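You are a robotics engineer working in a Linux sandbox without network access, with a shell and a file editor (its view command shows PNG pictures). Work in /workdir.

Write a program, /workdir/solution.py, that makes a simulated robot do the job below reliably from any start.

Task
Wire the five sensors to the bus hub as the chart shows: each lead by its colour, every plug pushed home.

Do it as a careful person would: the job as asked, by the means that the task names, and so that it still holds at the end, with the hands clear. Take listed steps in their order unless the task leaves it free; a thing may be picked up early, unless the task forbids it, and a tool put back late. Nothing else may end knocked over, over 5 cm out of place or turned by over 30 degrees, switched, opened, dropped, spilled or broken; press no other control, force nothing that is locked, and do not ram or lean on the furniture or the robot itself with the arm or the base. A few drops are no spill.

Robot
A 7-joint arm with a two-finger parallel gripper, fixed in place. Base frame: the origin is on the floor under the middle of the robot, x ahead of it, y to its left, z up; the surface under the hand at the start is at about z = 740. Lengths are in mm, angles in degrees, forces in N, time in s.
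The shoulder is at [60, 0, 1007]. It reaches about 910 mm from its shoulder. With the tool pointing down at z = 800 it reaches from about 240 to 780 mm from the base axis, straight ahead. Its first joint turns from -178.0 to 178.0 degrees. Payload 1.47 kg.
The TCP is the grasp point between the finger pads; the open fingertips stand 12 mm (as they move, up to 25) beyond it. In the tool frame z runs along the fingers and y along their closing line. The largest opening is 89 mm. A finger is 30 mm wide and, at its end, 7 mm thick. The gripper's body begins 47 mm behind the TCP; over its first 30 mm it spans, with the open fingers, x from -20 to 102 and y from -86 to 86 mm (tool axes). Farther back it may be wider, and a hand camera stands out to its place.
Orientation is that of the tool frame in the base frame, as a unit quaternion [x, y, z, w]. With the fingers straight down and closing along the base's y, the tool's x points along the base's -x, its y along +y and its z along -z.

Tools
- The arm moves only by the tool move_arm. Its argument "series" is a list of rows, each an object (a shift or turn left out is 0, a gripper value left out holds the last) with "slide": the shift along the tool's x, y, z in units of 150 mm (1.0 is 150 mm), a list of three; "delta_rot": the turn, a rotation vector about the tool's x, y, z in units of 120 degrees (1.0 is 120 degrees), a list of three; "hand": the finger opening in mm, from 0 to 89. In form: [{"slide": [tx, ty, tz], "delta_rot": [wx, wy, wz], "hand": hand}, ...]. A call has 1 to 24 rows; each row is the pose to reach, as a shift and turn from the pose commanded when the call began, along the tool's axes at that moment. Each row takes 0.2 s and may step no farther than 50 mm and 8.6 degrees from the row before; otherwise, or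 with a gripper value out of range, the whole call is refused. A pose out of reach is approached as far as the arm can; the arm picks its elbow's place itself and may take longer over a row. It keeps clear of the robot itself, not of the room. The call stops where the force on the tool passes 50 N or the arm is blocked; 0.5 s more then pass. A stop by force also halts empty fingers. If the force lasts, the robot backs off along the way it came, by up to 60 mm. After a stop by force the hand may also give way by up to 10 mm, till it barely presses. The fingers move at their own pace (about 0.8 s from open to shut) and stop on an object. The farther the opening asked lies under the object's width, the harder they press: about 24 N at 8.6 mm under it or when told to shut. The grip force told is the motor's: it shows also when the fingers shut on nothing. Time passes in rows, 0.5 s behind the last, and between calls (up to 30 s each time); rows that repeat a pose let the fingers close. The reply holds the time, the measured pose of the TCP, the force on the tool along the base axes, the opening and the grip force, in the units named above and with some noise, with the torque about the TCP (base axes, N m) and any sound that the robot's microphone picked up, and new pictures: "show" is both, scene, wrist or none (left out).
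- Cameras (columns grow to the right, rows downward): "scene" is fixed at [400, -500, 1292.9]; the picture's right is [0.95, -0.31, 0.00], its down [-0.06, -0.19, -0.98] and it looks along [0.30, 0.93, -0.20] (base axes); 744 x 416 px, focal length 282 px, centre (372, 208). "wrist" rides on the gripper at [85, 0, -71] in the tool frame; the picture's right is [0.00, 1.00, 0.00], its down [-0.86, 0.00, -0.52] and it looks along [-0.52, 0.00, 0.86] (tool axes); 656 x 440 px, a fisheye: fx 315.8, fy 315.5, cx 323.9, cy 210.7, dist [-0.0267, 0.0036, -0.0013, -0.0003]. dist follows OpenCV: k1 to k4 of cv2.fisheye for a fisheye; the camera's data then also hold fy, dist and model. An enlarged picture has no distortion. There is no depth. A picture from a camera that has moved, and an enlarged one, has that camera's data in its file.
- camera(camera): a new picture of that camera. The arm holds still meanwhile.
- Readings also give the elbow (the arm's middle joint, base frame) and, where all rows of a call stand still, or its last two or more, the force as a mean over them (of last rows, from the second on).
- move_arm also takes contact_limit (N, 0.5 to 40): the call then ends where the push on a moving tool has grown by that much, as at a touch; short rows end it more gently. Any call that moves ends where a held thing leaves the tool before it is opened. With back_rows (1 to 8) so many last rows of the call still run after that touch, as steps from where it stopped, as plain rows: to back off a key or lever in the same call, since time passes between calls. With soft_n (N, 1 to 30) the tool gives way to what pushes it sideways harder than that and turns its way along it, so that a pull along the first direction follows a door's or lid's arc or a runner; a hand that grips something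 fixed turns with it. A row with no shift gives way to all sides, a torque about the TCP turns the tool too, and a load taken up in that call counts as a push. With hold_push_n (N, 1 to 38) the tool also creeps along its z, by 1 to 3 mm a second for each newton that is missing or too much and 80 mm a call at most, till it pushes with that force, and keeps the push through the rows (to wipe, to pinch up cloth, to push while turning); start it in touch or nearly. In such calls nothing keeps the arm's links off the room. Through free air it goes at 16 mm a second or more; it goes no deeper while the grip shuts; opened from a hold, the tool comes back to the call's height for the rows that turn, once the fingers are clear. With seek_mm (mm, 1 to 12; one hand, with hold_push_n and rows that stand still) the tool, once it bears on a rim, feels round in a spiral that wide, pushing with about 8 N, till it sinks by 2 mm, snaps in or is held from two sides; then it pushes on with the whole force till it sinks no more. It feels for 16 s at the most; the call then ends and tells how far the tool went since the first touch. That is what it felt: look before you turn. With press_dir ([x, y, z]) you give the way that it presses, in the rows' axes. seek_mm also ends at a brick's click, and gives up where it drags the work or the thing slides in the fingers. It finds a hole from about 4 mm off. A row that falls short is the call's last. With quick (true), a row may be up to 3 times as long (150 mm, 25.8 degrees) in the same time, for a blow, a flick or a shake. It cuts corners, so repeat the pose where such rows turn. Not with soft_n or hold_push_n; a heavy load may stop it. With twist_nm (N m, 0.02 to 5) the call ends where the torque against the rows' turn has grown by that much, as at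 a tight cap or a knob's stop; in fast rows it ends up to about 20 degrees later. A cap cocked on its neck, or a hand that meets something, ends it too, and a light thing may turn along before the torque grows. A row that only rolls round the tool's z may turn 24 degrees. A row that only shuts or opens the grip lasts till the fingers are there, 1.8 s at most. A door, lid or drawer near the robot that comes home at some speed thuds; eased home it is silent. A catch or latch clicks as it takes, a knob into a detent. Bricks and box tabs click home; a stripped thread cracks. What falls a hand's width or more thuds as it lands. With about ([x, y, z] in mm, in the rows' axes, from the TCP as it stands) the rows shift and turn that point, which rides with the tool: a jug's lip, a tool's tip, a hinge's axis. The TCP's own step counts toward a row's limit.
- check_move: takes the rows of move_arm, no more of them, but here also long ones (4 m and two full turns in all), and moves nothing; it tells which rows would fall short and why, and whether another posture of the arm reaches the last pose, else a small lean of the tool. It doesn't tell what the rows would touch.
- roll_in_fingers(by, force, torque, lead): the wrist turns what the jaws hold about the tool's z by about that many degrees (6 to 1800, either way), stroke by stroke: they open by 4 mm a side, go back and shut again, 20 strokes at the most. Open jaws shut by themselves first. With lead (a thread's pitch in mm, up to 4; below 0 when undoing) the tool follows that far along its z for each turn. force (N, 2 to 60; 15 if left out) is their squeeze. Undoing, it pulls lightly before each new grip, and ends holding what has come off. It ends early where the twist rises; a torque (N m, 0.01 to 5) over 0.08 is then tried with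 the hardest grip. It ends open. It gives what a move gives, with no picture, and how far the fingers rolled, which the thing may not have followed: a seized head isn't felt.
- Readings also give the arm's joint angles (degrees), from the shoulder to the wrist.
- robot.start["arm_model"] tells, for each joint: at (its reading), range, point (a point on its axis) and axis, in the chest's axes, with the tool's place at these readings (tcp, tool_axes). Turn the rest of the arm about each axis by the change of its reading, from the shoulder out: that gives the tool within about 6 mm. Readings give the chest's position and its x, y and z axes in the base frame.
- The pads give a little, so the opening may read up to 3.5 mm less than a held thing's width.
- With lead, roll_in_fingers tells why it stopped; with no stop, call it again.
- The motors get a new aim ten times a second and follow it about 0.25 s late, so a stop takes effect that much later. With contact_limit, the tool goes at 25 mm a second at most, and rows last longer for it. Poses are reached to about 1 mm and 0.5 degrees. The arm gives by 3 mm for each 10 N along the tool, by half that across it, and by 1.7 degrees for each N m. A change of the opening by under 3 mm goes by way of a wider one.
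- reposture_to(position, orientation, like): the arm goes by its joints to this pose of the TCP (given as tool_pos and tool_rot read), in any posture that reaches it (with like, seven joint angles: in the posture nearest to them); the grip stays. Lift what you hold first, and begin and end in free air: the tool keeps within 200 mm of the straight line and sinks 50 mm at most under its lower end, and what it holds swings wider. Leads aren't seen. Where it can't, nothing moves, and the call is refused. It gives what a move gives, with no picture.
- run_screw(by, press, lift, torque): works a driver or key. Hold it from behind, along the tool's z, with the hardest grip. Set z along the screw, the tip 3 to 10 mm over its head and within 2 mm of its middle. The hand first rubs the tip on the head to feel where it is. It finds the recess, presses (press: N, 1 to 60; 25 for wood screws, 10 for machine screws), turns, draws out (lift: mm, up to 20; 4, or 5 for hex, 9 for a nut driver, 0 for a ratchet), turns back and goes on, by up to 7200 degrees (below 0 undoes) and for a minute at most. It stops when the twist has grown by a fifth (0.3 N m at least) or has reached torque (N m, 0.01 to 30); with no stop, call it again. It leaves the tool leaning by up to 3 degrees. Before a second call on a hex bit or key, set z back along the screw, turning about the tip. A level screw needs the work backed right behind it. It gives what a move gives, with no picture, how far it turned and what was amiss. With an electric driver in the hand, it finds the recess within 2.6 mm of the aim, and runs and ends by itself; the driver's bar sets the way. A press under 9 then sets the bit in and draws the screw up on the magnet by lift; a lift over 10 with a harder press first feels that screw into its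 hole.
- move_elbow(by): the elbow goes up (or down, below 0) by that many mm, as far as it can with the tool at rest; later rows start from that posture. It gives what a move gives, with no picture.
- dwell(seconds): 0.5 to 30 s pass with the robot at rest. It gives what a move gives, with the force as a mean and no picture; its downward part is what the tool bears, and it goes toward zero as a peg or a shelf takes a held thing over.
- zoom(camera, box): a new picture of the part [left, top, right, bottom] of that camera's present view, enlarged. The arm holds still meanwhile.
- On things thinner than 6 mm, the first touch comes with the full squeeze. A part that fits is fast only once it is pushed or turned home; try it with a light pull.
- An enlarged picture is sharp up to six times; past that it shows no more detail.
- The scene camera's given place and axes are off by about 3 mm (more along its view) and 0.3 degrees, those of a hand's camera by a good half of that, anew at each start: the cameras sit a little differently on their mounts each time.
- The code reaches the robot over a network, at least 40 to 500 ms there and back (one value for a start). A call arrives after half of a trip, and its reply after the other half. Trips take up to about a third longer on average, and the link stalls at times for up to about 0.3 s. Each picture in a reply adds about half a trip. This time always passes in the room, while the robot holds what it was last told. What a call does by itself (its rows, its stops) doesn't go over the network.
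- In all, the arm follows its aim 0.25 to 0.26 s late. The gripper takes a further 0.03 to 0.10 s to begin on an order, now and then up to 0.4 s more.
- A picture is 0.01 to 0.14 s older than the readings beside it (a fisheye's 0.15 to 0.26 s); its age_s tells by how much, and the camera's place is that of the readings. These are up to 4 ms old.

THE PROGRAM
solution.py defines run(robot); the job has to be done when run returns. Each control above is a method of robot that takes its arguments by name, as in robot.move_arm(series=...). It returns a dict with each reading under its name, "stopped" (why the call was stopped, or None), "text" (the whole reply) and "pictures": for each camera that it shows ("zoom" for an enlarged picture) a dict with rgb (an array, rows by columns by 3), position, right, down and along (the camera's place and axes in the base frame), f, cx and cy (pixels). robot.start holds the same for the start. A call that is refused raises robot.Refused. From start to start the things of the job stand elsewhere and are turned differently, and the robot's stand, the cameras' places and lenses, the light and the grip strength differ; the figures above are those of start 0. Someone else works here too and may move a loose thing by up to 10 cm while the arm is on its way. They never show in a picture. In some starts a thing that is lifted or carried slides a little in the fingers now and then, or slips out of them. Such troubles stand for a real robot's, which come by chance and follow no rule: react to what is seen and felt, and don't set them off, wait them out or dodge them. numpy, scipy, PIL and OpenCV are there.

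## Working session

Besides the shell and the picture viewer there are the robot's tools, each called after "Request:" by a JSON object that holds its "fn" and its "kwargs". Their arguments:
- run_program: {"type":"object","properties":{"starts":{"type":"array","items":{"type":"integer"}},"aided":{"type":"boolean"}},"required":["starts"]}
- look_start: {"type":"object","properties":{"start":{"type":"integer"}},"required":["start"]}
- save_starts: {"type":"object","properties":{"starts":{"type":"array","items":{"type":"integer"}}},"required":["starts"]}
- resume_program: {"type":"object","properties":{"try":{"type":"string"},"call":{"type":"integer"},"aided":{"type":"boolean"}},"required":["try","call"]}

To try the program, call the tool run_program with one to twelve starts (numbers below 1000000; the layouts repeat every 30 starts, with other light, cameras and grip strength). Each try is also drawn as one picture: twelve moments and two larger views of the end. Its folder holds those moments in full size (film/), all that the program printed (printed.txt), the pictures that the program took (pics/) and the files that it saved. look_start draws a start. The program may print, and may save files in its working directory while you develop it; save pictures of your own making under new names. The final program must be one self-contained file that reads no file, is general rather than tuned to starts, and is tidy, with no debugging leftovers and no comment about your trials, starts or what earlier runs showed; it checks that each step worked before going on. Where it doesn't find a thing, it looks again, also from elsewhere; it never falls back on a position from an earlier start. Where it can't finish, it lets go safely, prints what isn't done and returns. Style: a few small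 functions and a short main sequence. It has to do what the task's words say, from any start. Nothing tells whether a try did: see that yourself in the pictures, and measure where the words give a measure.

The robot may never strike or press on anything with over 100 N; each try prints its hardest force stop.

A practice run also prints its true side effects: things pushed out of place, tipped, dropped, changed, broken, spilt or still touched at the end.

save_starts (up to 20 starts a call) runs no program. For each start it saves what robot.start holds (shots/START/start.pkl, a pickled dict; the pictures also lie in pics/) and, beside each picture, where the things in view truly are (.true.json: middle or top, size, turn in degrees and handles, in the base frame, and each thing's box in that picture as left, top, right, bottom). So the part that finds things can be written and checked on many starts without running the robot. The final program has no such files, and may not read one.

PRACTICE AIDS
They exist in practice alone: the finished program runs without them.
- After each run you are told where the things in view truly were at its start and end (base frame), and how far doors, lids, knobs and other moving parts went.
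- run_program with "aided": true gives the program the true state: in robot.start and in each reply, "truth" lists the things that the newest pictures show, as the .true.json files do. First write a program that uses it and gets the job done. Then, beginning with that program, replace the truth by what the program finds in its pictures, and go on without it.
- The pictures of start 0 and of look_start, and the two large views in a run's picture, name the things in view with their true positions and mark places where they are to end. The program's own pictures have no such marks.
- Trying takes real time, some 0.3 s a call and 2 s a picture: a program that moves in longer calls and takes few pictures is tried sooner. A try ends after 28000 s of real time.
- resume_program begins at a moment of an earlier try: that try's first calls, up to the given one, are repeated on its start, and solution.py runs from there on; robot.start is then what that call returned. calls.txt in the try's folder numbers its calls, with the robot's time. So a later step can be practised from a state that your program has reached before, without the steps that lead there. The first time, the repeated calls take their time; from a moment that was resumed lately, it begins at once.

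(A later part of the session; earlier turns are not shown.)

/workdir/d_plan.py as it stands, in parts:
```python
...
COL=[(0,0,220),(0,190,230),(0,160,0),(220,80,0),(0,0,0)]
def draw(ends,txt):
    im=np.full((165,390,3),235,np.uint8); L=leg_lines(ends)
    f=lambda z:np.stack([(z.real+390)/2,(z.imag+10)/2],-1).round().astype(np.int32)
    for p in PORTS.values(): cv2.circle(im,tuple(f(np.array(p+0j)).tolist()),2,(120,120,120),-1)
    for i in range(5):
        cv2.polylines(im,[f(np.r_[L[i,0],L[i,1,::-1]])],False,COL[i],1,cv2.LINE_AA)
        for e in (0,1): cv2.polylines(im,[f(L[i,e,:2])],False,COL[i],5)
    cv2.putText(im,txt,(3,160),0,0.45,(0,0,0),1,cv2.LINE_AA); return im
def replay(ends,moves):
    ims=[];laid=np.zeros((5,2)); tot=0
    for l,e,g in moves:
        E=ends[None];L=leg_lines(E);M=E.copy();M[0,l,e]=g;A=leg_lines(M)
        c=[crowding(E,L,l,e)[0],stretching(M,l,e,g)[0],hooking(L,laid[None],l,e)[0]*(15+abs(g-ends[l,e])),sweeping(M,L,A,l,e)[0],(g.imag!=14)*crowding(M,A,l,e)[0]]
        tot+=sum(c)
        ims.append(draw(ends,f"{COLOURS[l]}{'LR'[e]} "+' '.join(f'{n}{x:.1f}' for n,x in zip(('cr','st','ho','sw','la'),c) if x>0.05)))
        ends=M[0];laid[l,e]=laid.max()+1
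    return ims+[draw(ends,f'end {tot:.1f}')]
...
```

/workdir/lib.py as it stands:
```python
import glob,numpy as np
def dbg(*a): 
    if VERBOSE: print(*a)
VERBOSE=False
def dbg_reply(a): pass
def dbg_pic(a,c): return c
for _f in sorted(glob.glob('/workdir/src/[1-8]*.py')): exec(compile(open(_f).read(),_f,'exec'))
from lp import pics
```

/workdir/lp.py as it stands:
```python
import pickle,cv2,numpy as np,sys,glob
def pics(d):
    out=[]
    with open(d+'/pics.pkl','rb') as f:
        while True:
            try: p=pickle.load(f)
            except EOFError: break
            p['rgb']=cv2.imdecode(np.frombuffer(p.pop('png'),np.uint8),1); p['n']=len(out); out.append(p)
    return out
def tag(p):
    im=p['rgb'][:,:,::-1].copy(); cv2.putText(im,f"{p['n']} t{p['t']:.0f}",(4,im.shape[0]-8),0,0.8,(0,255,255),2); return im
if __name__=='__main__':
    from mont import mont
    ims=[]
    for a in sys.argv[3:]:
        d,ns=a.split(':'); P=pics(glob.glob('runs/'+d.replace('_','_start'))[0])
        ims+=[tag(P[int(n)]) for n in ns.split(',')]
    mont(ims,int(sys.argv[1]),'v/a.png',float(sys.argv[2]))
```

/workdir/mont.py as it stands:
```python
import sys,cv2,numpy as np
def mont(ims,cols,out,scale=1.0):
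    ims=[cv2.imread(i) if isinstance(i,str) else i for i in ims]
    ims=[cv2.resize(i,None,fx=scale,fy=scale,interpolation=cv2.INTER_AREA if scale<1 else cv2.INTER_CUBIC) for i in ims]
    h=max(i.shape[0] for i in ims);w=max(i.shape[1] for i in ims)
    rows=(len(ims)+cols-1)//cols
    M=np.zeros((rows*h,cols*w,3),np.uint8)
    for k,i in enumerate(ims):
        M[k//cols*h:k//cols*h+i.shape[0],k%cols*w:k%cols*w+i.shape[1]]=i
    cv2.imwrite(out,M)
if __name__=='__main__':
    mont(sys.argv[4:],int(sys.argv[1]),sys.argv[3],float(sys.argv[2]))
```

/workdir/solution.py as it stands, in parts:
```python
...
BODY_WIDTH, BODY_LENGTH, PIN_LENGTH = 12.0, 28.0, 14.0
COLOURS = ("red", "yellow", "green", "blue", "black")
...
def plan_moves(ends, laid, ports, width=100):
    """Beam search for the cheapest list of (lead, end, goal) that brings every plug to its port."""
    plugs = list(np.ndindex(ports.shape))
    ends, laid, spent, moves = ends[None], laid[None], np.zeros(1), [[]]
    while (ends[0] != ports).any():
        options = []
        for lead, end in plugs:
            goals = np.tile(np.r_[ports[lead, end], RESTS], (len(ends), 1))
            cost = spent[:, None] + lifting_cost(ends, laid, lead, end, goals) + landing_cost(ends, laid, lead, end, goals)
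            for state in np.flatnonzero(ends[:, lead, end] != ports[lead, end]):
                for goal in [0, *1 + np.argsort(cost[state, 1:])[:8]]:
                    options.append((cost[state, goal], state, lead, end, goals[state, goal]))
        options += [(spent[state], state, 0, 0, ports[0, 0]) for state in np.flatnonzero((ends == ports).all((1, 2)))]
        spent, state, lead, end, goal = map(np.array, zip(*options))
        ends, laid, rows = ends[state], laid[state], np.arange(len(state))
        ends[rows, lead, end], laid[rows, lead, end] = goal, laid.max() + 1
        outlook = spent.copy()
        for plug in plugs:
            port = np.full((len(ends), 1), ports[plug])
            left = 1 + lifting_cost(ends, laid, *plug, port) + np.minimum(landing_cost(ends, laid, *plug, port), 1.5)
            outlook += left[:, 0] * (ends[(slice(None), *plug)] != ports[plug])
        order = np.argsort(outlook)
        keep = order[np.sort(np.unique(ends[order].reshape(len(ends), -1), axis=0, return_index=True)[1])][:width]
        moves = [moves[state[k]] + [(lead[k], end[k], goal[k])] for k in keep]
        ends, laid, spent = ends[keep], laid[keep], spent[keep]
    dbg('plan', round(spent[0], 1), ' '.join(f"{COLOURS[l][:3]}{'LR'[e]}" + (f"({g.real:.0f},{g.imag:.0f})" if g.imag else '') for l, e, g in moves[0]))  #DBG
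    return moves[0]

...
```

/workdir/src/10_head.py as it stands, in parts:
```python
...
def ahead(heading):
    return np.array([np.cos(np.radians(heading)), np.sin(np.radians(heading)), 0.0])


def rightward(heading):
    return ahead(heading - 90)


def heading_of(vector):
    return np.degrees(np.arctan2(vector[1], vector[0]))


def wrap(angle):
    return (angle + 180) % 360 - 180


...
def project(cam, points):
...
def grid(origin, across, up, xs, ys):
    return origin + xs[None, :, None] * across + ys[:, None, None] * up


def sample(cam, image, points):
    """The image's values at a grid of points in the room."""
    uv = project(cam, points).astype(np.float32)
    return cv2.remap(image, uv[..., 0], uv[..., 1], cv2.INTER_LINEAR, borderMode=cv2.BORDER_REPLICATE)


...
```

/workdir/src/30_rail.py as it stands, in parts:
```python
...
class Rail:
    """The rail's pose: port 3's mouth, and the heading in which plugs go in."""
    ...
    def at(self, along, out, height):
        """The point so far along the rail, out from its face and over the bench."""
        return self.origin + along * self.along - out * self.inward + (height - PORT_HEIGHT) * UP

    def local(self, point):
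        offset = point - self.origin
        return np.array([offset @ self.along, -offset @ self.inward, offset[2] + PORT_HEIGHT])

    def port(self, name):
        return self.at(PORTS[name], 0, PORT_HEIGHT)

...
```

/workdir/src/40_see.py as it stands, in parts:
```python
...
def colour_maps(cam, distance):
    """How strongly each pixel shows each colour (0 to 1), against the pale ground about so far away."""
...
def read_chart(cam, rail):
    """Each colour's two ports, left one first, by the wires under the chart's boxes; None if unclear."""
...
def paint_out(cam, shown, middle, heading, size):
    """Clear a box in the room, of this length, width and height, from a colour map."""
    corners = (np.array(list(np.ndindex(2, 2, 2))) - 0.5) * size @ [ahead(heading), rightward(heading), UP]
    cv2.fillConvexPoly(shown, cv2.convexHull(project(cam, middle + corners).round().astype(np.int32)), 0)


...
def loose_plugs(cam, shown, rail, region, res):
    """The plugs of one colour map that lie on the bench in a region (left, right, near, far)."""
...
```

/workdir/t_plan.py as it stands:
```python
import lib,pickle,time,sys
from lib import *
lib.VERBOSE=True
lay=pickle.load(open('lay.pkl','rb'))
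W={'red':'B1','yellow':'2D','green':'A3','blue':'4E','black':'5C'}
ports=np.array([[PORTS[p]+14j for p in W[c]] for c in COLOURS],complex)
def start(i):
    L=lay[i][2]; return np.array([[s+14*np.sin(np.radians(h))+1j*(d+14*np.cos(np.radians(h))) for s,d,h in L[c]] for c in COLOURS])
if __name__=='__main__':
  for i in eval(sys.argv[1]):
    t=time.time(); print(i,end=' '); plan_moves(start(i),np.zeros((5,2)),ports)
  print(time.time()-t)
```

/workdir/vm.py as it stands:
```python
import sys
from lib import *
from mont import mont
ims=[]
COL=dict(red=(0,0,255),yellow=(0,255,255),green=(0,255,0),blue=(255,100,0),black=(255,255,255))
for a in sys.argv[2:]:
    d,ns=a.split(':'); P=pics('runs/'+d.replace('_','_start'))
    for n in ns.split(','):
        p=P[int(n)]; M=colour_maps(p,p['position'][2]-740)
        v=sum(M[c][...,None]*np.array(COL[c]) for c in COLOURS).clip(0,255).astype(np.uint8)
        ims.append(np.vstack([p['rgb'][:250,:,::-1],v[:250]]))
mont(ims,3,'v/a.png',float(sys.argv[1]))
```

View /workdir/v/a.png

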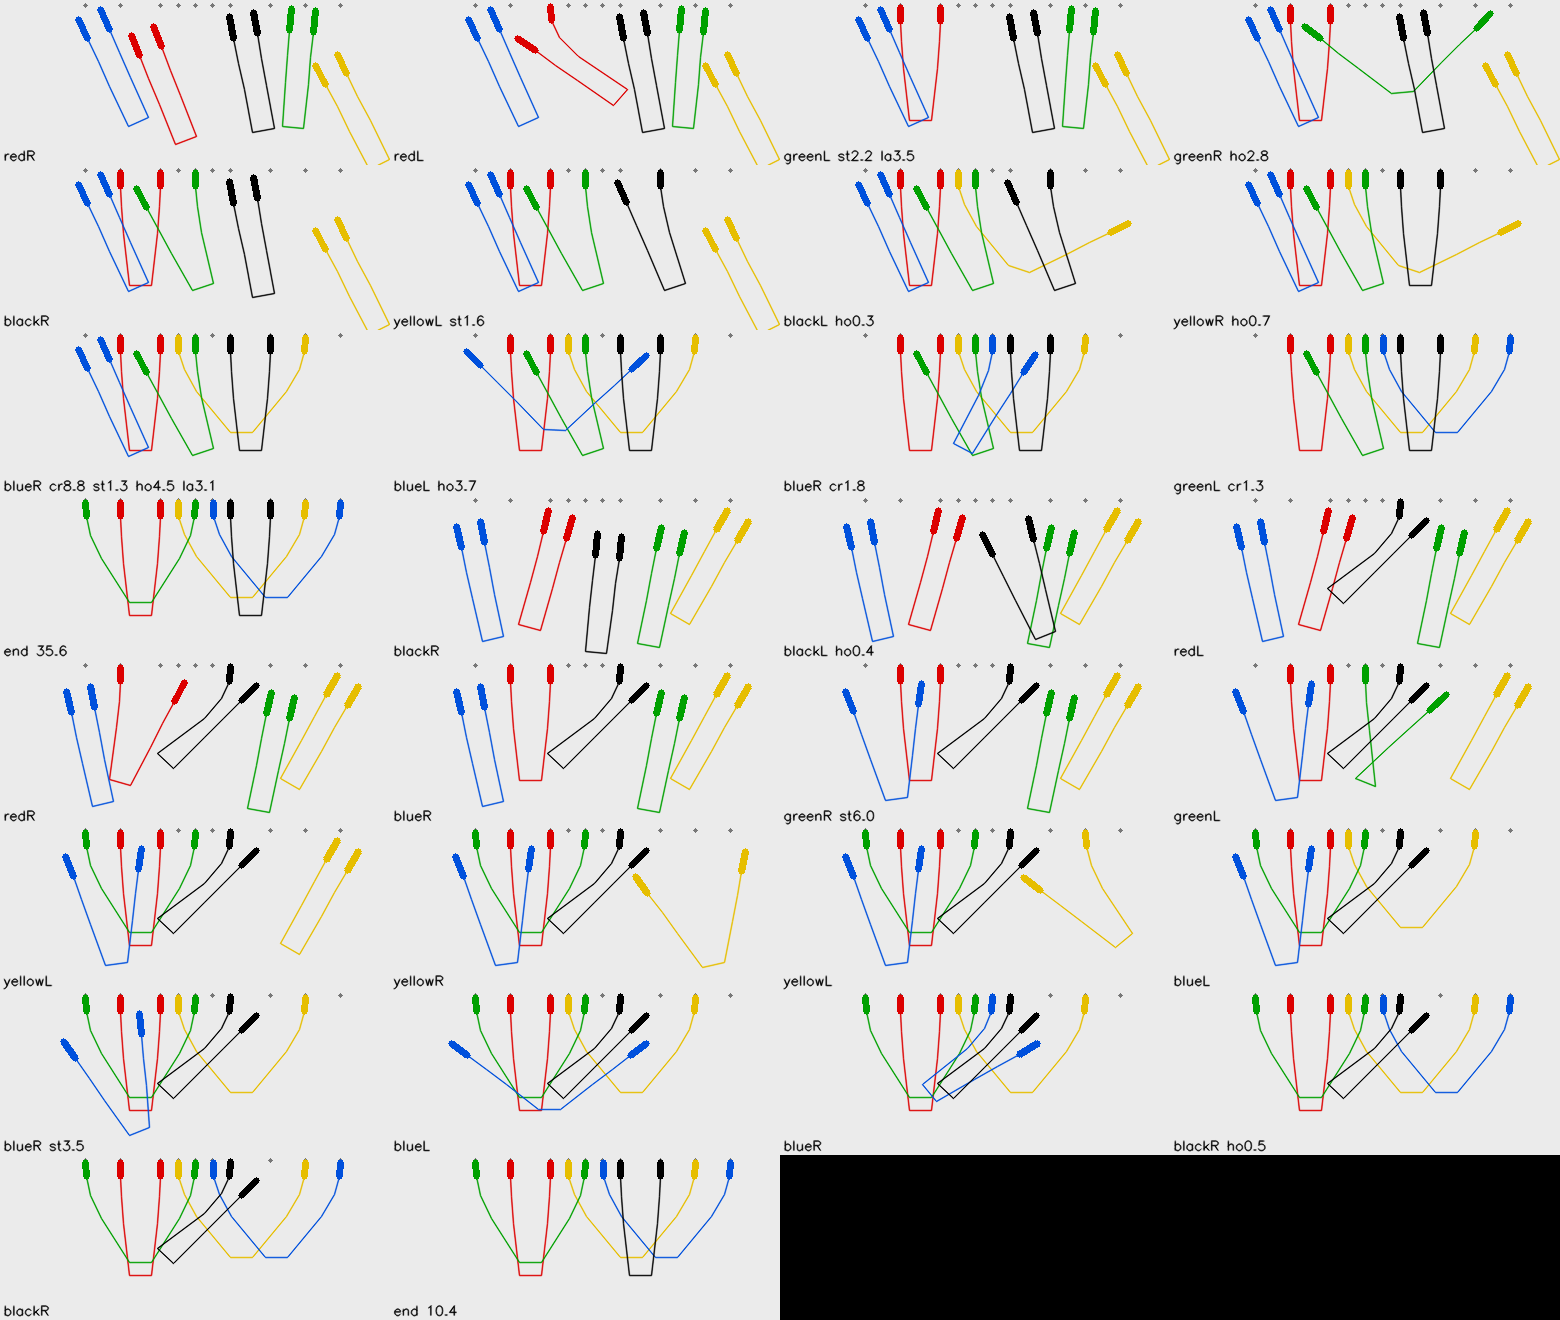

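```bash
cd /workdir && cat > src/60_plan.py <<'E'

# ---------------------------------------------------------------- the order of the moves
# A plug's place is a complex number here: its middle along the rail + 1j * out from the rail's face.
# Arrays run over (state, lead, end); "laid" counts when each end was last laid, so what lies on top.

Plan = namedtuple("Plan", "cost ends laid moves")
LEG = 220.0
SEATED_OUT = BODY_LENGTH / 2
RESTS = np.array([along + 1j * out for along in (-255, -185, -110, -50, 0, 50, 110, 185, 255) for out in (52, 105)])


def leg_lines(ends, laid):
    """Each plug and its cable as far as the bend of the lead's V, as a line through five points."""
    span = ends[..., 1:] - ends[..., :1]
    slant = np.angle(np.where(span.real < 0, -span, span))
    rolled = np.where(laid.any(-1, keepdims=True), 0.55 * slant, 0)
    depth = np.sqrt(np.maximum(LEG ** 2 - abs(span) ** 2 / 4, 60 ** 2))
    depth = 1 / np.hypot(np.cos(rolled) / depth, np.sin(rolled) / LEG)
    bend = ends[..., :1] + span / 2 + np.exp(1j * (slant - rolled)) * (1j * depth + [-22, 22])
    knee = np.where(ends.imag == SEATED_OUT, ends + 70j, (ends + bend) / 2)
    t = np.array([-0.08, 0.12, 0.35, 0.6, 1.0])
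    return (np.stack([ends, knee, bend], -1) @ [(1 - t) ** 2, 2 * t * (1 - t), t ** 2]).astype(np.complex64)


def gaps(points, starts, stops):
    offset = (points - starts) / (stops - starts + 1e-3)
    return abs(stops - starts) * abs(offset - np.clip(offset.real, 0, 1))


def crowding(ends, lines, lead, end):
    """The cost of what lies in the fingers' way at a plug: seated plugs and their raised cables most."""
    seated = (ends.imag == SEATED_OUT)[..., None]
    clear, weight = np.where(seated, (37, 34, 30, 22), (32, 22, 22, 22)), np.where(seated, (10, 8, 5, 2), (4, 1, 1, 1))
    gap = gaps(lines[:, lead, end, :2].mean(-1)[:, None, None, None], lines[..., :-1], lines[..., 1:])
    cost = (weight * np.clip((clear - gap) / 12, 0, 1)).max(-1)
    return cost.sum((1, 2)) - cost[:, lead, end]


def hooking(lines, laid, lead, end):
    """How much other leads hold a plug's cable down: most where they cross it near the plug."""
    start, stop = lines[:, lead, end, 1, None, None], lines[:, lead, end, -1, None, None]
    near, far = (lines[..., 1] - start) / (stop - start), (lines[..., -1] - start) / (stop - start)
    crossing = near.real + (far.real - near.real) * near.imag / (near.imag - far.imag + 1e-6)
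    above = (near.imag * far.imag < 0) & (crossing > -0.1) & (laid >= laid[:, lead, end, None, None])
    above[:, lead] = False
    return (above * np.clip(1 - crossing, 0, 1)).sum((1, 2))


def relaid(ends, laid, lead):
    """The order after a lead is moved: its legs come on top, unless others hold them down."""
    lines, after = leg_lines(ends, laid), laid.copy()
    for end in (0, 1):
        held = hooking(lines, laid, lead, end) > 0.35
        after[:, lead, end] = np.where(held, laid[:, lead, end] + 0.01, laid.max((1, 2)) + 1)
    return after


def sweeping(ends, before, after, lead, end):
    """The cost of the loose plugs that a lead's trailing leg and its bend run into."""
    pivot = ends[:, lead, 1 - end, None, None]
    old, new = before[:, lead, 1 - end, -1, None, None], after[:, lead, 1 - end, -1, None, None]
    lever = ends - pivot + 1e-3
    old_angle, new_angle = np.angle((old - pivot) / lever), np.angle((new - pivot) / lever)
    pushed = (old_angle * new_angle < 0) & (abs(old_angle - new_angle) < 2) & (abs(lever) < LEG + 15)
    cost = pushed * np.minimum(1 + abs(lever * new_angle) / 20, 4) + np.clip((70 - gaps(ends, old, new)) / 30, 0, 1.5)
    cost[:, lead] = 0
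    return (cost * (ends.imag != SEATED_OUT)).sum((1, 2))


def stretching(ends, lead, end, goal):
    span = (goal - ends[:, lead, 1 - end]) * (2 * end - 1)
    return (np.maximum(abs(span) - 300, 0) / 45) ** 2 + 6 * (span.real < 0.4 * abs(span))


def move_cost(ends, laid, lead, end, goals):
    """The cost of a plug's move from each state to each of the goals."""
    lines = leg_lines(ends, laid)
    state = np.repeat(np.arange(len(ends)), len(goals))
    moved, goal = ends[state], np.tile(goals, len(ends))
    moved[:, lead, end] = goal
    after = leg_lines(moved, relaid(ends, laid, lead)[state])
    cost = (1 + crowding(ends, lines, lead, end)[state] + stretching(moved, lead, end, goal)
            + hooking(lines, laid, lead, end)[state] * (0.3 + abs(goal - ends[state, lead, end]) / 60)
            + sweeping(moved, lines[state], after, lead, end)
            + (goal.imag != SEATED_OUT) * (0.3 + crowding(moved, after, lead, end)))
    return cost.reshape(len(ends), len(goals))


def outlook(ends, laid, ports):
    """A guess at how troublesome the moves are that are left."""
    lines, cost = leg_lines(ends, laid), 0
    for lead, end in np.ndindex(ports.shape):
        travel = abs(ports[lead, end] - ends[:, lead, end])
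        cost = cost + (travel > 0) * (crowding(ends, lines, lead, end) + hooking(lines, laid, lead, end) * travel / 60
                                      + np.minimum(stretching(ends, lead, end, ports[lead, end]), 1.3))
    return cost


def next_plans(plans, ports, to_port):
    """The plans that are one move longer: to a plug's port, or to one of the best rests."""
    ends, laid = np.array([plan.ends for plan in plans]), np.array([plan.laid for plan in plans])
    for lead, end in np.ndindex(ports.shape):
        loose, order = np.flatnonzero(ends[:, lead, end] != ports[lead, end]), relaid(ends, laid, lead)
        goals = np.array([ports[lead, end]]) if to_port else RESTS
        for state, costs in zip(loose, move_cost(ends[loose], laid[loose], lead, end, goals)):
            for choice in np.argsort(costs)[:7]:
                plan, moved = plans[state], ends[state].copy()
                moved[lead, end] = goals[choice]
                yield Plan(plan.cost + costs[choice], moved, order[state], plan.moves + [(lead, end, goals[choice])])


def best_plans(plans, ports, width=120):
    """The most promising plans, with at most four of those that have filled the same ports."""
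    ends, laid = np.array([plan.ends for plan in plans]), np.array([plan.laid for plan in plans])
    kinds, kept = {}, []
    for index in np.argsort([plan.cost for plan in plans] + outlook(ends, laid, ports)):
        alike = kinds.setdefault((ends[index] == ports).tobytes(), set())
        if len(alike) < width / 6 and ends[index].tobytes() not in alike:
            alike.add(ends[index].tobytes())
            kept.append(plans[index])
    return kept[:width]


def plan_moves(ends, laid, ports):
    """Beam search for the cheapest list of (lead, end, goal) that brings every plug to its port."""
    plans = [Plan(0.0, ends, laid, [])]
    for _ in range(np.sum(ends != ports)):
        seated = list(next_plans(plans, ports, True))
        for _ in range(2):
            plans = best_plans(list(next_plans(plans, ports, False)), ports)
            seated += next_plans(plans, ports, True)
        plans = best_plans(seated, ports)
    dbg('plan', round(plans[0].cost, 1), len(plans[0].moves), ' '.join(f"{COLOURS[l][:3]}{'LR'[e]}" + (f"({g.real:.0f},{g.imag:.0f})" if g.imag != 14 else '') for l, e, g in plans[0].moves))  #DBG
    return plans[0].moves
E
python - <<'E'
s=open('/workdir/d_plan.py').read()
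s=s.replace("def draw(ends,txt):","def draw(ends,laid,txt):").replace("L=leg_lines(ends)","L=leg_lines(ends,laid)")
s=s.replace("L=leg_lines(E);M=E.copy();M[0,l,e]=g;A=leg_lines(M)","L=leg_lines(E,laid[None]);M=E.copy();M[0,l,e]=g;N=relaid(E,laid[None],l);A=leg_lines(M,N)")
s=s.replace("(15+abs(g-ends[l,e]))","(0.3+abs(g-ends[l,e])/60)").replace("draw(ends,f","draw(ends,laid,f").replace("laid[l,e]=laid.max()+1","laid=N[0]")
open('/workdir/d_plan.py','w').write(s)
E
(OMP_NUM_THREADS=1 timeout 400 python -u t_plan.py 'range(0,15)' > /tmp/a.txt & OMP_NUM_THREADS=1 timeout 400 python -u t_plan.py 'range(15,30)' > /tmp/b.txt; wait); cat /tmp/a.txt /tmp/b.txt | sed 's/,52)/)/g; s/,105)/*)/g'
```

```text
0 plan 14.5 13 blaL blaR bluR(110) bluL redL greL(-50*) greR greL yelL(185) bluR yelR yelL redR
1 plan 17.2 14 blaR(110) blaL redL redR greL(-110*) greR yelL(185) blaR yelR yelL bluR(110) bluL bluR greL
2 plan 18.1 14 greL(110) blaR(185*) blaL redR greL(-185) greR blaR yelL bluR(110*) bluL yelR greL bluR redL
3 plan 15.2 13 redL redR greL(-110*) blaR(185*) blaL greR blaR yelL bluR(110*) bluL bluR greL yelR
4 plan 18.8 16 blaL(0) blaR(255*) blaL bluR(-110*) redL redR greL(-110) greR yelL(110) yelR yelL blaR bluR(110*) bluL greL bluR
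5 plan 21.7 13 blaL(0) redL redR greL(-110*) blaR(110) blaL greR blaR bluL yelL bluR yelR greL
6 plan 17.3 14 yelR blaR blaL(50*) redR redL greL greR yelL bluR(-110) blaL bluL(-255*) bluR(110*) bluL bluR
7 plan 16.6 13 blaR blaL(50*) greL(-185) greR yelL blaL bluR(110*) bluL redL yelR redR greL bluR
8 plan 17.1 14 bluR(-185) redR redL blaL(-110*) greL(-110) greR blaR blaL yelL bluR(110) bluL greL yelR bluR
9 plan 15.0 12 redL redR greL(-110) greR blaR yelL yelR blaL bluR(110) bluL bluR greL
10 plan 17.4 13 redL(-110) redR greL(-185) greR blaR blaL yelL bluR(110*) bluL greL yelR bluR redL
11 plan 17.8 15 redL(-110*) redR greR(185*) blaR blaL greL(-110) bluR(110*) bluL redL greR yelL(110) greL bluR yelR yelL
12 plan 23.3 17 blaL(50) yelL(0) yelR yelL(185) bluR(-110*) redL redR bluL(-185*) greL(-110) greR blaL yelL blaR bluR(110) bluL bluR greL
13 plan 18.4 14 greL(110) redL redR yelR greL(-110*) blaR blaL(-110) greR yelL blaL bluR(110*) bluL bluR greL
14 plan 18.8 16 bluR(110*) bluL(0*) redL redR greL(-110*) blaR blaL greR(110) greL(-110) bluL greR greL yelL(110) bluR yelR yelL
6.2057390213012695
15 plan 16.6 14 yelL(185) redL redR yelR greL(-110*) blaR(185*) blaL greR blaR yelL bluR(110*) bluL bluR greL
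16 plan 14.7 13 greL(-110*) greR(-50*) blaR blaL yelL yelR bluR(110) bluL greL bluR greR redR redL
17 plan 19.7 12 redR greR(185*) redL greL(-110*) greR blaR blaL yelL bluL yelR bluR greL
18 plan 17.0 13 redL blaL redR greL(-110) greR yelL(185) blaR yelR yelL bluR(110) bluL bluR greL
19 plan 16.9 14 blaR(110) blaL redL redR greL(-110*) greR yelL(185) yelR blaR yelL bluR(110) bluL bluR greL
20 plan 17.4 14 redL(-185) redR greL(-110) blaR(185*) blaL greR yelL blaR yelR bluR(110) bluL bluR redL greL
21 plan 18.9 15 greL(50) bluR(-185*) redL redR greL(-110*) greR(0) blaR blaL greR yelL yelR bluR(110*) bluL bluR greL
22 plan 15.8 13 blaR(110*) redL redR blaL greL(-110) greR blaR yelL bluR(110) bluL yelR greL bluR
23 plan 15.7 13 greL(-50*) blaR(185*) blaL yelL bluR(110) bluL greR redL blaR greL yelR bluR redR
24 plan 18.8 15 redL blaR redR blaL(-110) greL(185*) yelL yelR(185) greL(-110*) greR yelR blaL bluR(110*) bluL bluR greL
25 plan 16.7 13 redL redR blaR(185*) greL(-110*) blaL greR blaR yelL bluR(110) bluL bluR greL yelR
26 plan 23.2 15 yelL(50) greR(185*) yelR yelL(185) greL(110*) blaR blaL redL redR greL(-110*) greR bluL yelL bluR greL
27 plan 16.5 14 greL(110) blaR blaL redR redL greL(-110) greR yelL(110*) yelR yelL bluR(110*) bluL bluR greL
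28 plan 17.3 15 blaL(-50) blaR(50) redL yelL(185) yelR greL(-110*) greR blaR blaL yelL bluR(110*) bluL bluR greL redR
29 plan 20.7 15 bluL(-255) bluR(-185) redR redL greL(-110*) greR(0) blaR blaL greR yelL bluR(110) yelR bluL bluR greL
5.905526399612427
```

```bash
cd /workdir && cat > /tmp/t.py <<'E'
import sys; sys.path.insert(0,'/workdir')
import lib
from lib import *
lib.VERBOSE=True
for d in sorted(glob.glob('runs/009*')):
    P=pics(d); rail=Rail(*P[-1]['rail']); p=P[7]
    row=rail.at(*CHART_WIRES); print(d,project(p,row+np.outer([-190,190],rail.along)).round().tolist(),read_chart(p,rail))
E
python /tmp/t.py; python vm.py 1.0 009_33:7 009_30:7 009_43:7
```

```text
wires [[0.06191159 0.         0.         0.         0.         0.
  0.         0.         0.         0.        ]
 [0.5002496  1.         1.         1.         0.7900877  1.
  1.         1.         0.9998968  0.97692263]]
runs/009_start30 [[481.0, 182.0], [171.0, 182.0]] {'red': ['B', '1'], 'yellow': ['2', 'D'], 'green': ['A', '3'], 'blue': ['4', 'E'], 'black': ['5', 'C']}
wires [[1.6946892e-01 0.0000000e+00 0.0000000e+00 0.0000000e+00 1.0092892e-05
  0.0000000e+00 0.0000000e+00 0.0000000e+00 0.0000000e+00 0.0000000e+00]
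 [4.3094528e-01 9.9996066e-01 1.0000000e+00 9.9693036e-01 7.3314768e-01
  1.0000000e+00 1.0000000e+00 1.0000000e+00 9.8855841e-01 7.7406120e-01]]
runs/009_start31 [[479.0, 182.0], [168.0, 182.0]] {'red': ['B', '1'], 'yellow': ['2', 'D'], 'green': ['A', '3'], 'blue': ['4', 'E'], 'black': ['5', 'C']}
wires [[0.29958212 0.         0.         0.         0.         0.
  0.         0.         0.         0.        ]
 [0.4372516  0.990329   0.9944057  0.99401754 0.58282995 0.94113183
  1.         1.         0.8461437  0.618656  ]]
runs/009_start33 [[476.0, 183.0], [170.0, 185.0]] None
wires [[0.06595305 0.         0.         0.         0.         0.
  0.         0.         0.         0.        ]
 [0.4391136  0.9979607  1.         1.         0.7105661  1.
  1.         1.         0.9240525  0.6876738 ]]
runs/009_start43 [[514.0, 178.0], [203.0, 184.0]] {'red': ['B', '1'], 'yellow': ['2', 'D'], 'green': ['A', '3'], 'blue': ['4', 'E'], 'black': ['5', 'C']}
```

View /workdir/v/a.png

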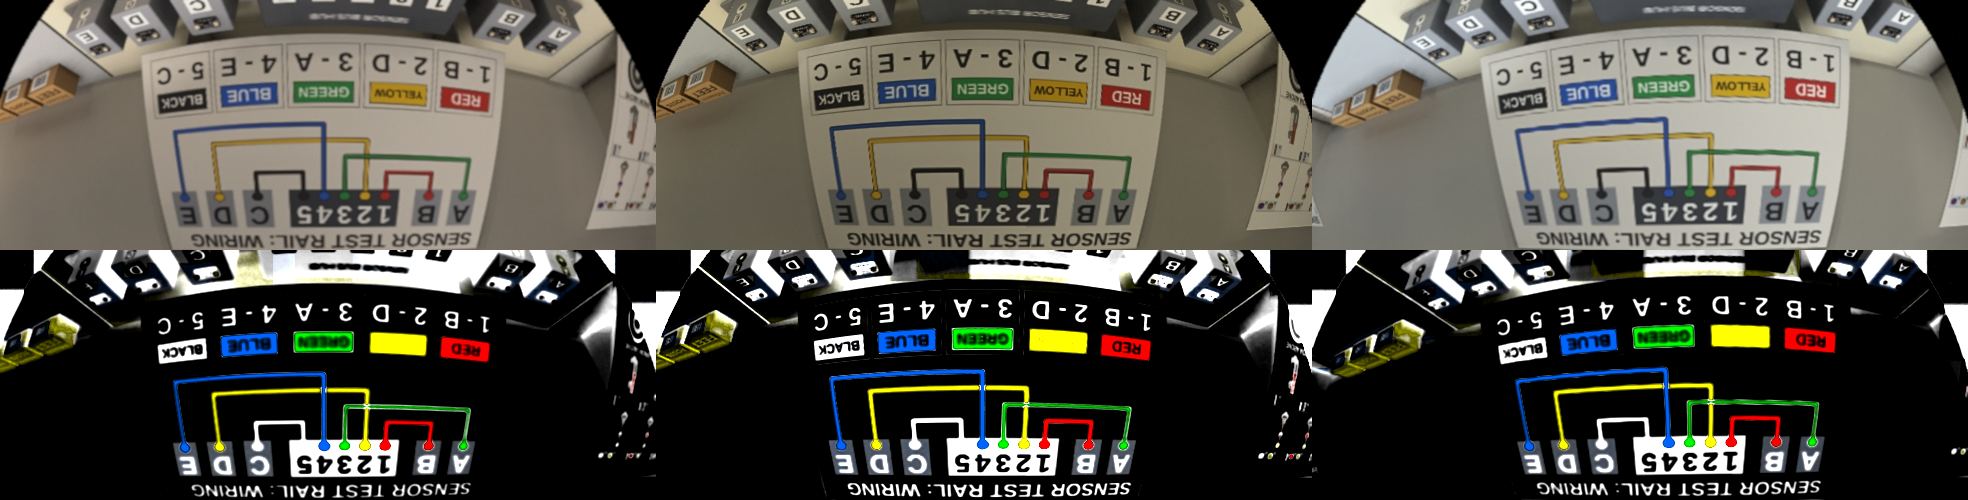

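```bash
cd /workdir && cat > /tmp/t.py <<'E'
import sys,time; sys.path.insert(0,'/workdir')
import lib
from lib import *
for d in sorted(glob.glob('runs/009*')):
    P=pics(d); rail=Rail(*P[-1]['rail']); last=None
    for n in range(8,len(P)-1):
        if not all(p.get('model')=='fisheye' and p['pos'][2]>980 for p in P[n:n+2]): continue
        key=[tuple(t['centre']) for t in P[n]['truth']]
        if key==last: continue
        last=key
        maps=[colour_maps(p,330) for p in P[n:n+2]]
        for c in ('red','black'):
            T=[np.array(t['centre'])-7*ahead(t['yaw']+90) for p in P[n:n+2] for t in p['truth'] if t['name']==c+' plug']
            for u in T:
                if u[2]>765:
                    for p,m in zip(P[n:n+2],maps): paint_out(p,m[c],u,rail.heading,(40,14,14))
            for p,m in zip(P[n:n+2],maps):
                for f in loose_plugs(p,m[c],rail,(-400,460,8,320),1.0):
                    e=min(np.linalg.norm(f.middle-t) for t in T)
                    if e>6: print(d,p['n'],c,round(f.score,2),rail.local(f.middle).round(),round(wrap(f.heading-rail.heading)),round(e),project(p,f.middle).round())
E
python /tmp/t.py | head -40
```

```text
runs/009_start30 8 red 0.68 [-67.  86.   6.] 20 31 [367.  79.]
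runs/009_start30 8 red 0.7 [-111.  103.    6.] 18 31 [325.  95.]
runs/009_start30 8 red 0.67 [-102.  132.    6.] 20 61 [333. 121.]
runs/009_start30 8 black 0.66 [122.  60.   6.] 11 30 [522.  76.]
runs/009_start30 9 black 0.89 [-381.  240.    6.] -138 495 [ 22. 212.]
runs/009_start30 12 red 0.7 [-116.  103.    6.] 20 30 [319.  96.]
runs/009_start30 13 black 0.89 [-379.  239.    6.] -138 492 [ 22. 211.]
runs/009_start30 20 red 0.66 [-66.  44.   6.] 0 42 [369.  41.]
runs/009_start30 20 red 0.67 [-154.   45.    6.] 8 42 [282.  42.]
runs/009_start30 20 black 0.66 [75. 69.  6.] 11 31 [489.  78.]
runs/009_start30 21 black 0.89 [-379.  240.    6.] -135 493 [ 21. 211.]
runs/009_start30 24 red 0.67 [-67.  44.   6.] -1 42 [366.  41.]
runs/009_start30 24 black 0.68 [75. 70.  6.] 9 31 [488.  78.]
runs/009_start30 25 black 0.89 [-380.  240.    6.] -135 494 [ 20. 213.]
runs/009_start30 28 red 0.67 [-154.   45.    6.] 8 42 [283.  42.]
runs/009_start30 29 black 0.89 [-379.  240.    6.] -135 493 [ 21. 212.]
runs/009_start30 32 red 0.66 [-66.  44.   6.] -3 42 [370.  42.]
runs/009_start30 33 black 0.89 [-379.  240.    6.] -135 493 [ 21. 211.]
runs/009_start30 33 black 0.69 [54. 54.  6.] -18 31 [209.  55.]
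runs/009_start30 36 red 0.67 [-67.  44.   6.] -1 42 [367.  42.]
runs/009_start30 36 red 0.67 [-155.   45.    6.] 9 43 [280.  43.]
runs/009_start30 37 black 0.89 [-378.  239.    6.] -135 503 [ 20. 211.]
runs/009_start30 41 black 0.89 [-379.  239.    6.] -135 504 [ 21. 211.]
runs/009_start30 43 red 0.67 [-152.   46.    6.] 8 42 [284.  43.]
runs/009_start30 43 red 0.66 [-66.  44.   6.] -3 42 [369.  42.]
runs/009_start30 44 black 0.89 [-380.  240.    6.] -135 505 [ 20. 212.]
runs/009_start30 47 red 0.68 [-151.   45.    6.] 18 42 [285.  41.]
runs/009_start30 47 red 0.67 [-143.   73.    6.] 21 66 [293.  66.]
runs/009_start30 47 red 0.66 [-68.  44.   6.] 5 41 [367.  40.]
runs/009_start30 47 red 0.66 [-130.   99.    6.] 17 92 [306.  90.]
runs/009_start30 47 black 0.67 [89. 52.  6.] -22 51 [500.  65.]
runs/009_start30 51 red 0.68 [-152.   46.    6.] 17 42 [285.  42.]
runs/009_start30 51 red 0.67 [-145.   73.    6.] 18 66 [292.  67.]
runs/009_start30 51 red 0.66 [-136.  101.    6.] 17 93 [301.  93.]
runs/009_start30 52 black 0.89 [-380.  240.    6.] -138 505 [ 21. 213.]
runs/009_start30 55 red 0.68 [-152.   46.    6.] 17 43 [285.  43.]
runs/009_start30 55 red 0.68 [-144.   74.    6.] 15 67 [293.  68.]
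runs/009_start30 55 red 0.67 [-134.  101.    6.] 12 94 [303.  93.]
runs/009_start30 59 red 0.68 [-151.   45.    6.] 8 42 [285.  42.]
runs/009_start30 59 red 0.66 [-65.  44.   6.] -6 42 [369.  41.]Exception ignored on flushing sys.stdout:
BrokenPipeError: [Errno 32] Broken pipe
```

```bash
cd /workdir && python /tmp/t.py | awk '$4>0.715' | awk '{print $1,$3,$4,$5,$6,$7,$8}' | sort | uniq -c | sort -k2,2 -k3,3 | awk 'NR%3==1' | head -20; python t_see.py 'runs/009*' 2>&1 | tail -16; python vm.py 1.0 009_30:8,9 009_31:8
```

```text
      1 runs/009_start30 black 0.89 [-378. 239. 6.] -135
      1 runs/009_start30 black 0.89 [-381. 240. 6.] -138
      3 runs/009_start30 black 0.89 [-379. 240. 6.] -135
      1 runs/009_start31 black 0.89 [-379. 239. 6.] -133
      3 runs/009_start31 black 0.89 [-378. 239. 6.] -135
      1 runs/009_start31 red 0.84 [-386. 152. 6.] -81
      1 runs/009_start31 red 0.86 [-384. 151. 6.] -79
      1 runs/009_start33 black 0.89 [-377. 239. 6.] -132
      1 runs/009_start33 red 0.72 [-115. 88. 6.] 3
      1 runs/009_start33 red 0.86 [-385. 152. 6.] -81
      1 runs/009_start43 black 0.89 [-379. 239. 6.] -135
      1 runs/009_start43 black 0.89 [-380. 240. 6.] -138
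      1 runs/009_start43 red 0.86 [-385. 152. 6.] -81
  time 5.586324621649349
port red 117 score [1. 1. 1.] err [ 0.  -0.4 -1. ] [0.  1.3 0.4] false 0.0
port yellow 27 score [1. 1. 1.] err [ 0.  -0.9 -1.4] [0.  1.3 0.4] false 0.0
port green 31 score [1. 1. 1.] err [ 0.  -1.3 -2.1] [0.  1.5 0.8] false 0.0
port blue 21 score [1. 1. 1.] err [ 0.  -0.7 -1.5] [0.  1.5 0.5] false 0.0
port black 68 score [1. 1. 1.] err [ 0.  -0.  -0.4] [0.  1.8 0.9] false 0.0
survey red 15 score [0.96 0.96 0.97] err [ 0.2 -0.6 -0.3] [0.7 1.3 1. ] false 0.86
survey yellow 102 score [0.72 0.79 0.92] err [ 1.1 -1.2 -1.2] [1.5 1.5 1.9] false 0.72
survey green 100 score [0.83 0.91 0.93] err [ 0.3 -0.5 -0. ] [1.  1.4 1.1] false 0.68
survey blue 111 score [0.87 0.91 0.93] err [ 0.2 -0.6  1.1] [0.7 1.2 0.8] false 0.0
survey black 64 score [0.9  0.93 0.95] err [ 0.9 -1.  -0.1] [0.7 1.5 0.8] false 0.89
close red 8 score [0.96 0.97 0.98] err [ 0.1 -1.5 -0.1] [0.6 1.  0.6] false 0.0
close yellow 14 score [0.73 0.75 0.77] err [ 1.  -1.   0.4] [0.6 0.5 0.5] false 0.0
close green 19 score [0.89 0.93 0.94] err [ 0.4 -0.9 -0.2] [0.9 1.  0.6] false 0.0
close blue 8 score [0.95 0.96 0.97] err [ 0.2 -1.9 -0.1] [0.8 1.  0.6] false 0.0
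close black 11 score [0.88 0.89 0.9 ] err [ 0.8 -1.  -0.1] [0.7 1.7 0.5] false 0.0
```

View /workdir/v/a.png

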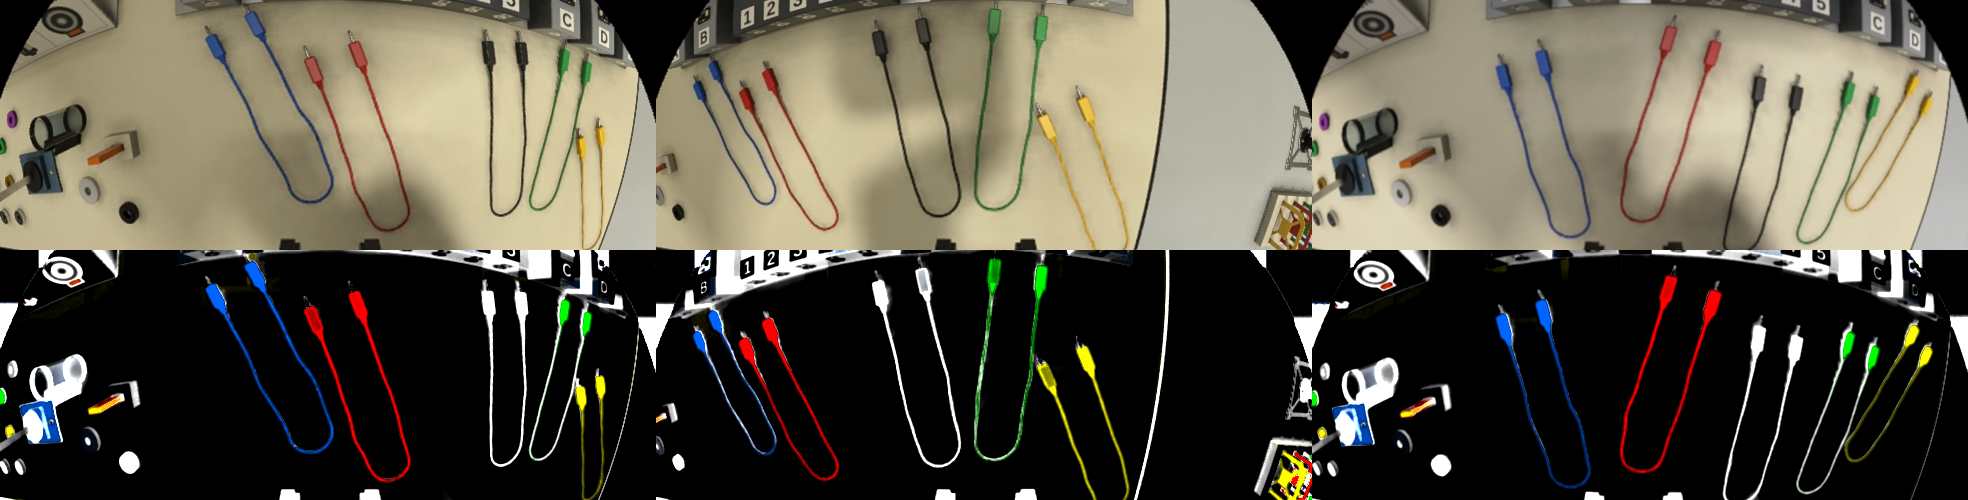

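```bash
cd /workdir && cat > /tmp/t.py <<'E'
import sys,time; sys.path.insert(0,'/workdir')
from lib import *
from mont import mont
ims=[];seen=set()
for d in sorted(glob.glob('runs/009*')):
    P=pics(d); rail=Rail(*P[-1]['rail'])
    for p in P[8:]:
        if p.get('model')!='fisheye' or p['pos'][2]>900: continue
        h=heading_of(p['axes'][:,1])+90; aim=p['pos']+50*ahead(h); aim[2]=rail.bench+6
        t=min((t for t in p['truth'] if 'plug' in t['name']),key=lambda t:np.linalg.norm(t['centre']-aim)); c=t['name'].split()[0]
        if (d,c) in seen: continue
        seen.add((d,c)); h=t['yaw']+90; m=np.array(t['centre'])-7*ahead(h)
        g=grid(m,rightward(h),-ahead(h),np.arange(-40,40,.5),np.arange(-35,55,.5))
        M=colour_maps(p,190); o=np.max([M[k] for k in M if k!=c],0)
        ims.append(np.hstack([sample(p,p['rgb'],g)[:,:,::-1],(np.dstack([sample(p,M[c],g)]*2+[sample(p,o,g)])*255).astype(np.uint8)]))
mont(ims,5,'v/a.png',1.0)
E
python /tmp/t.py
```

```text
(no output)
```

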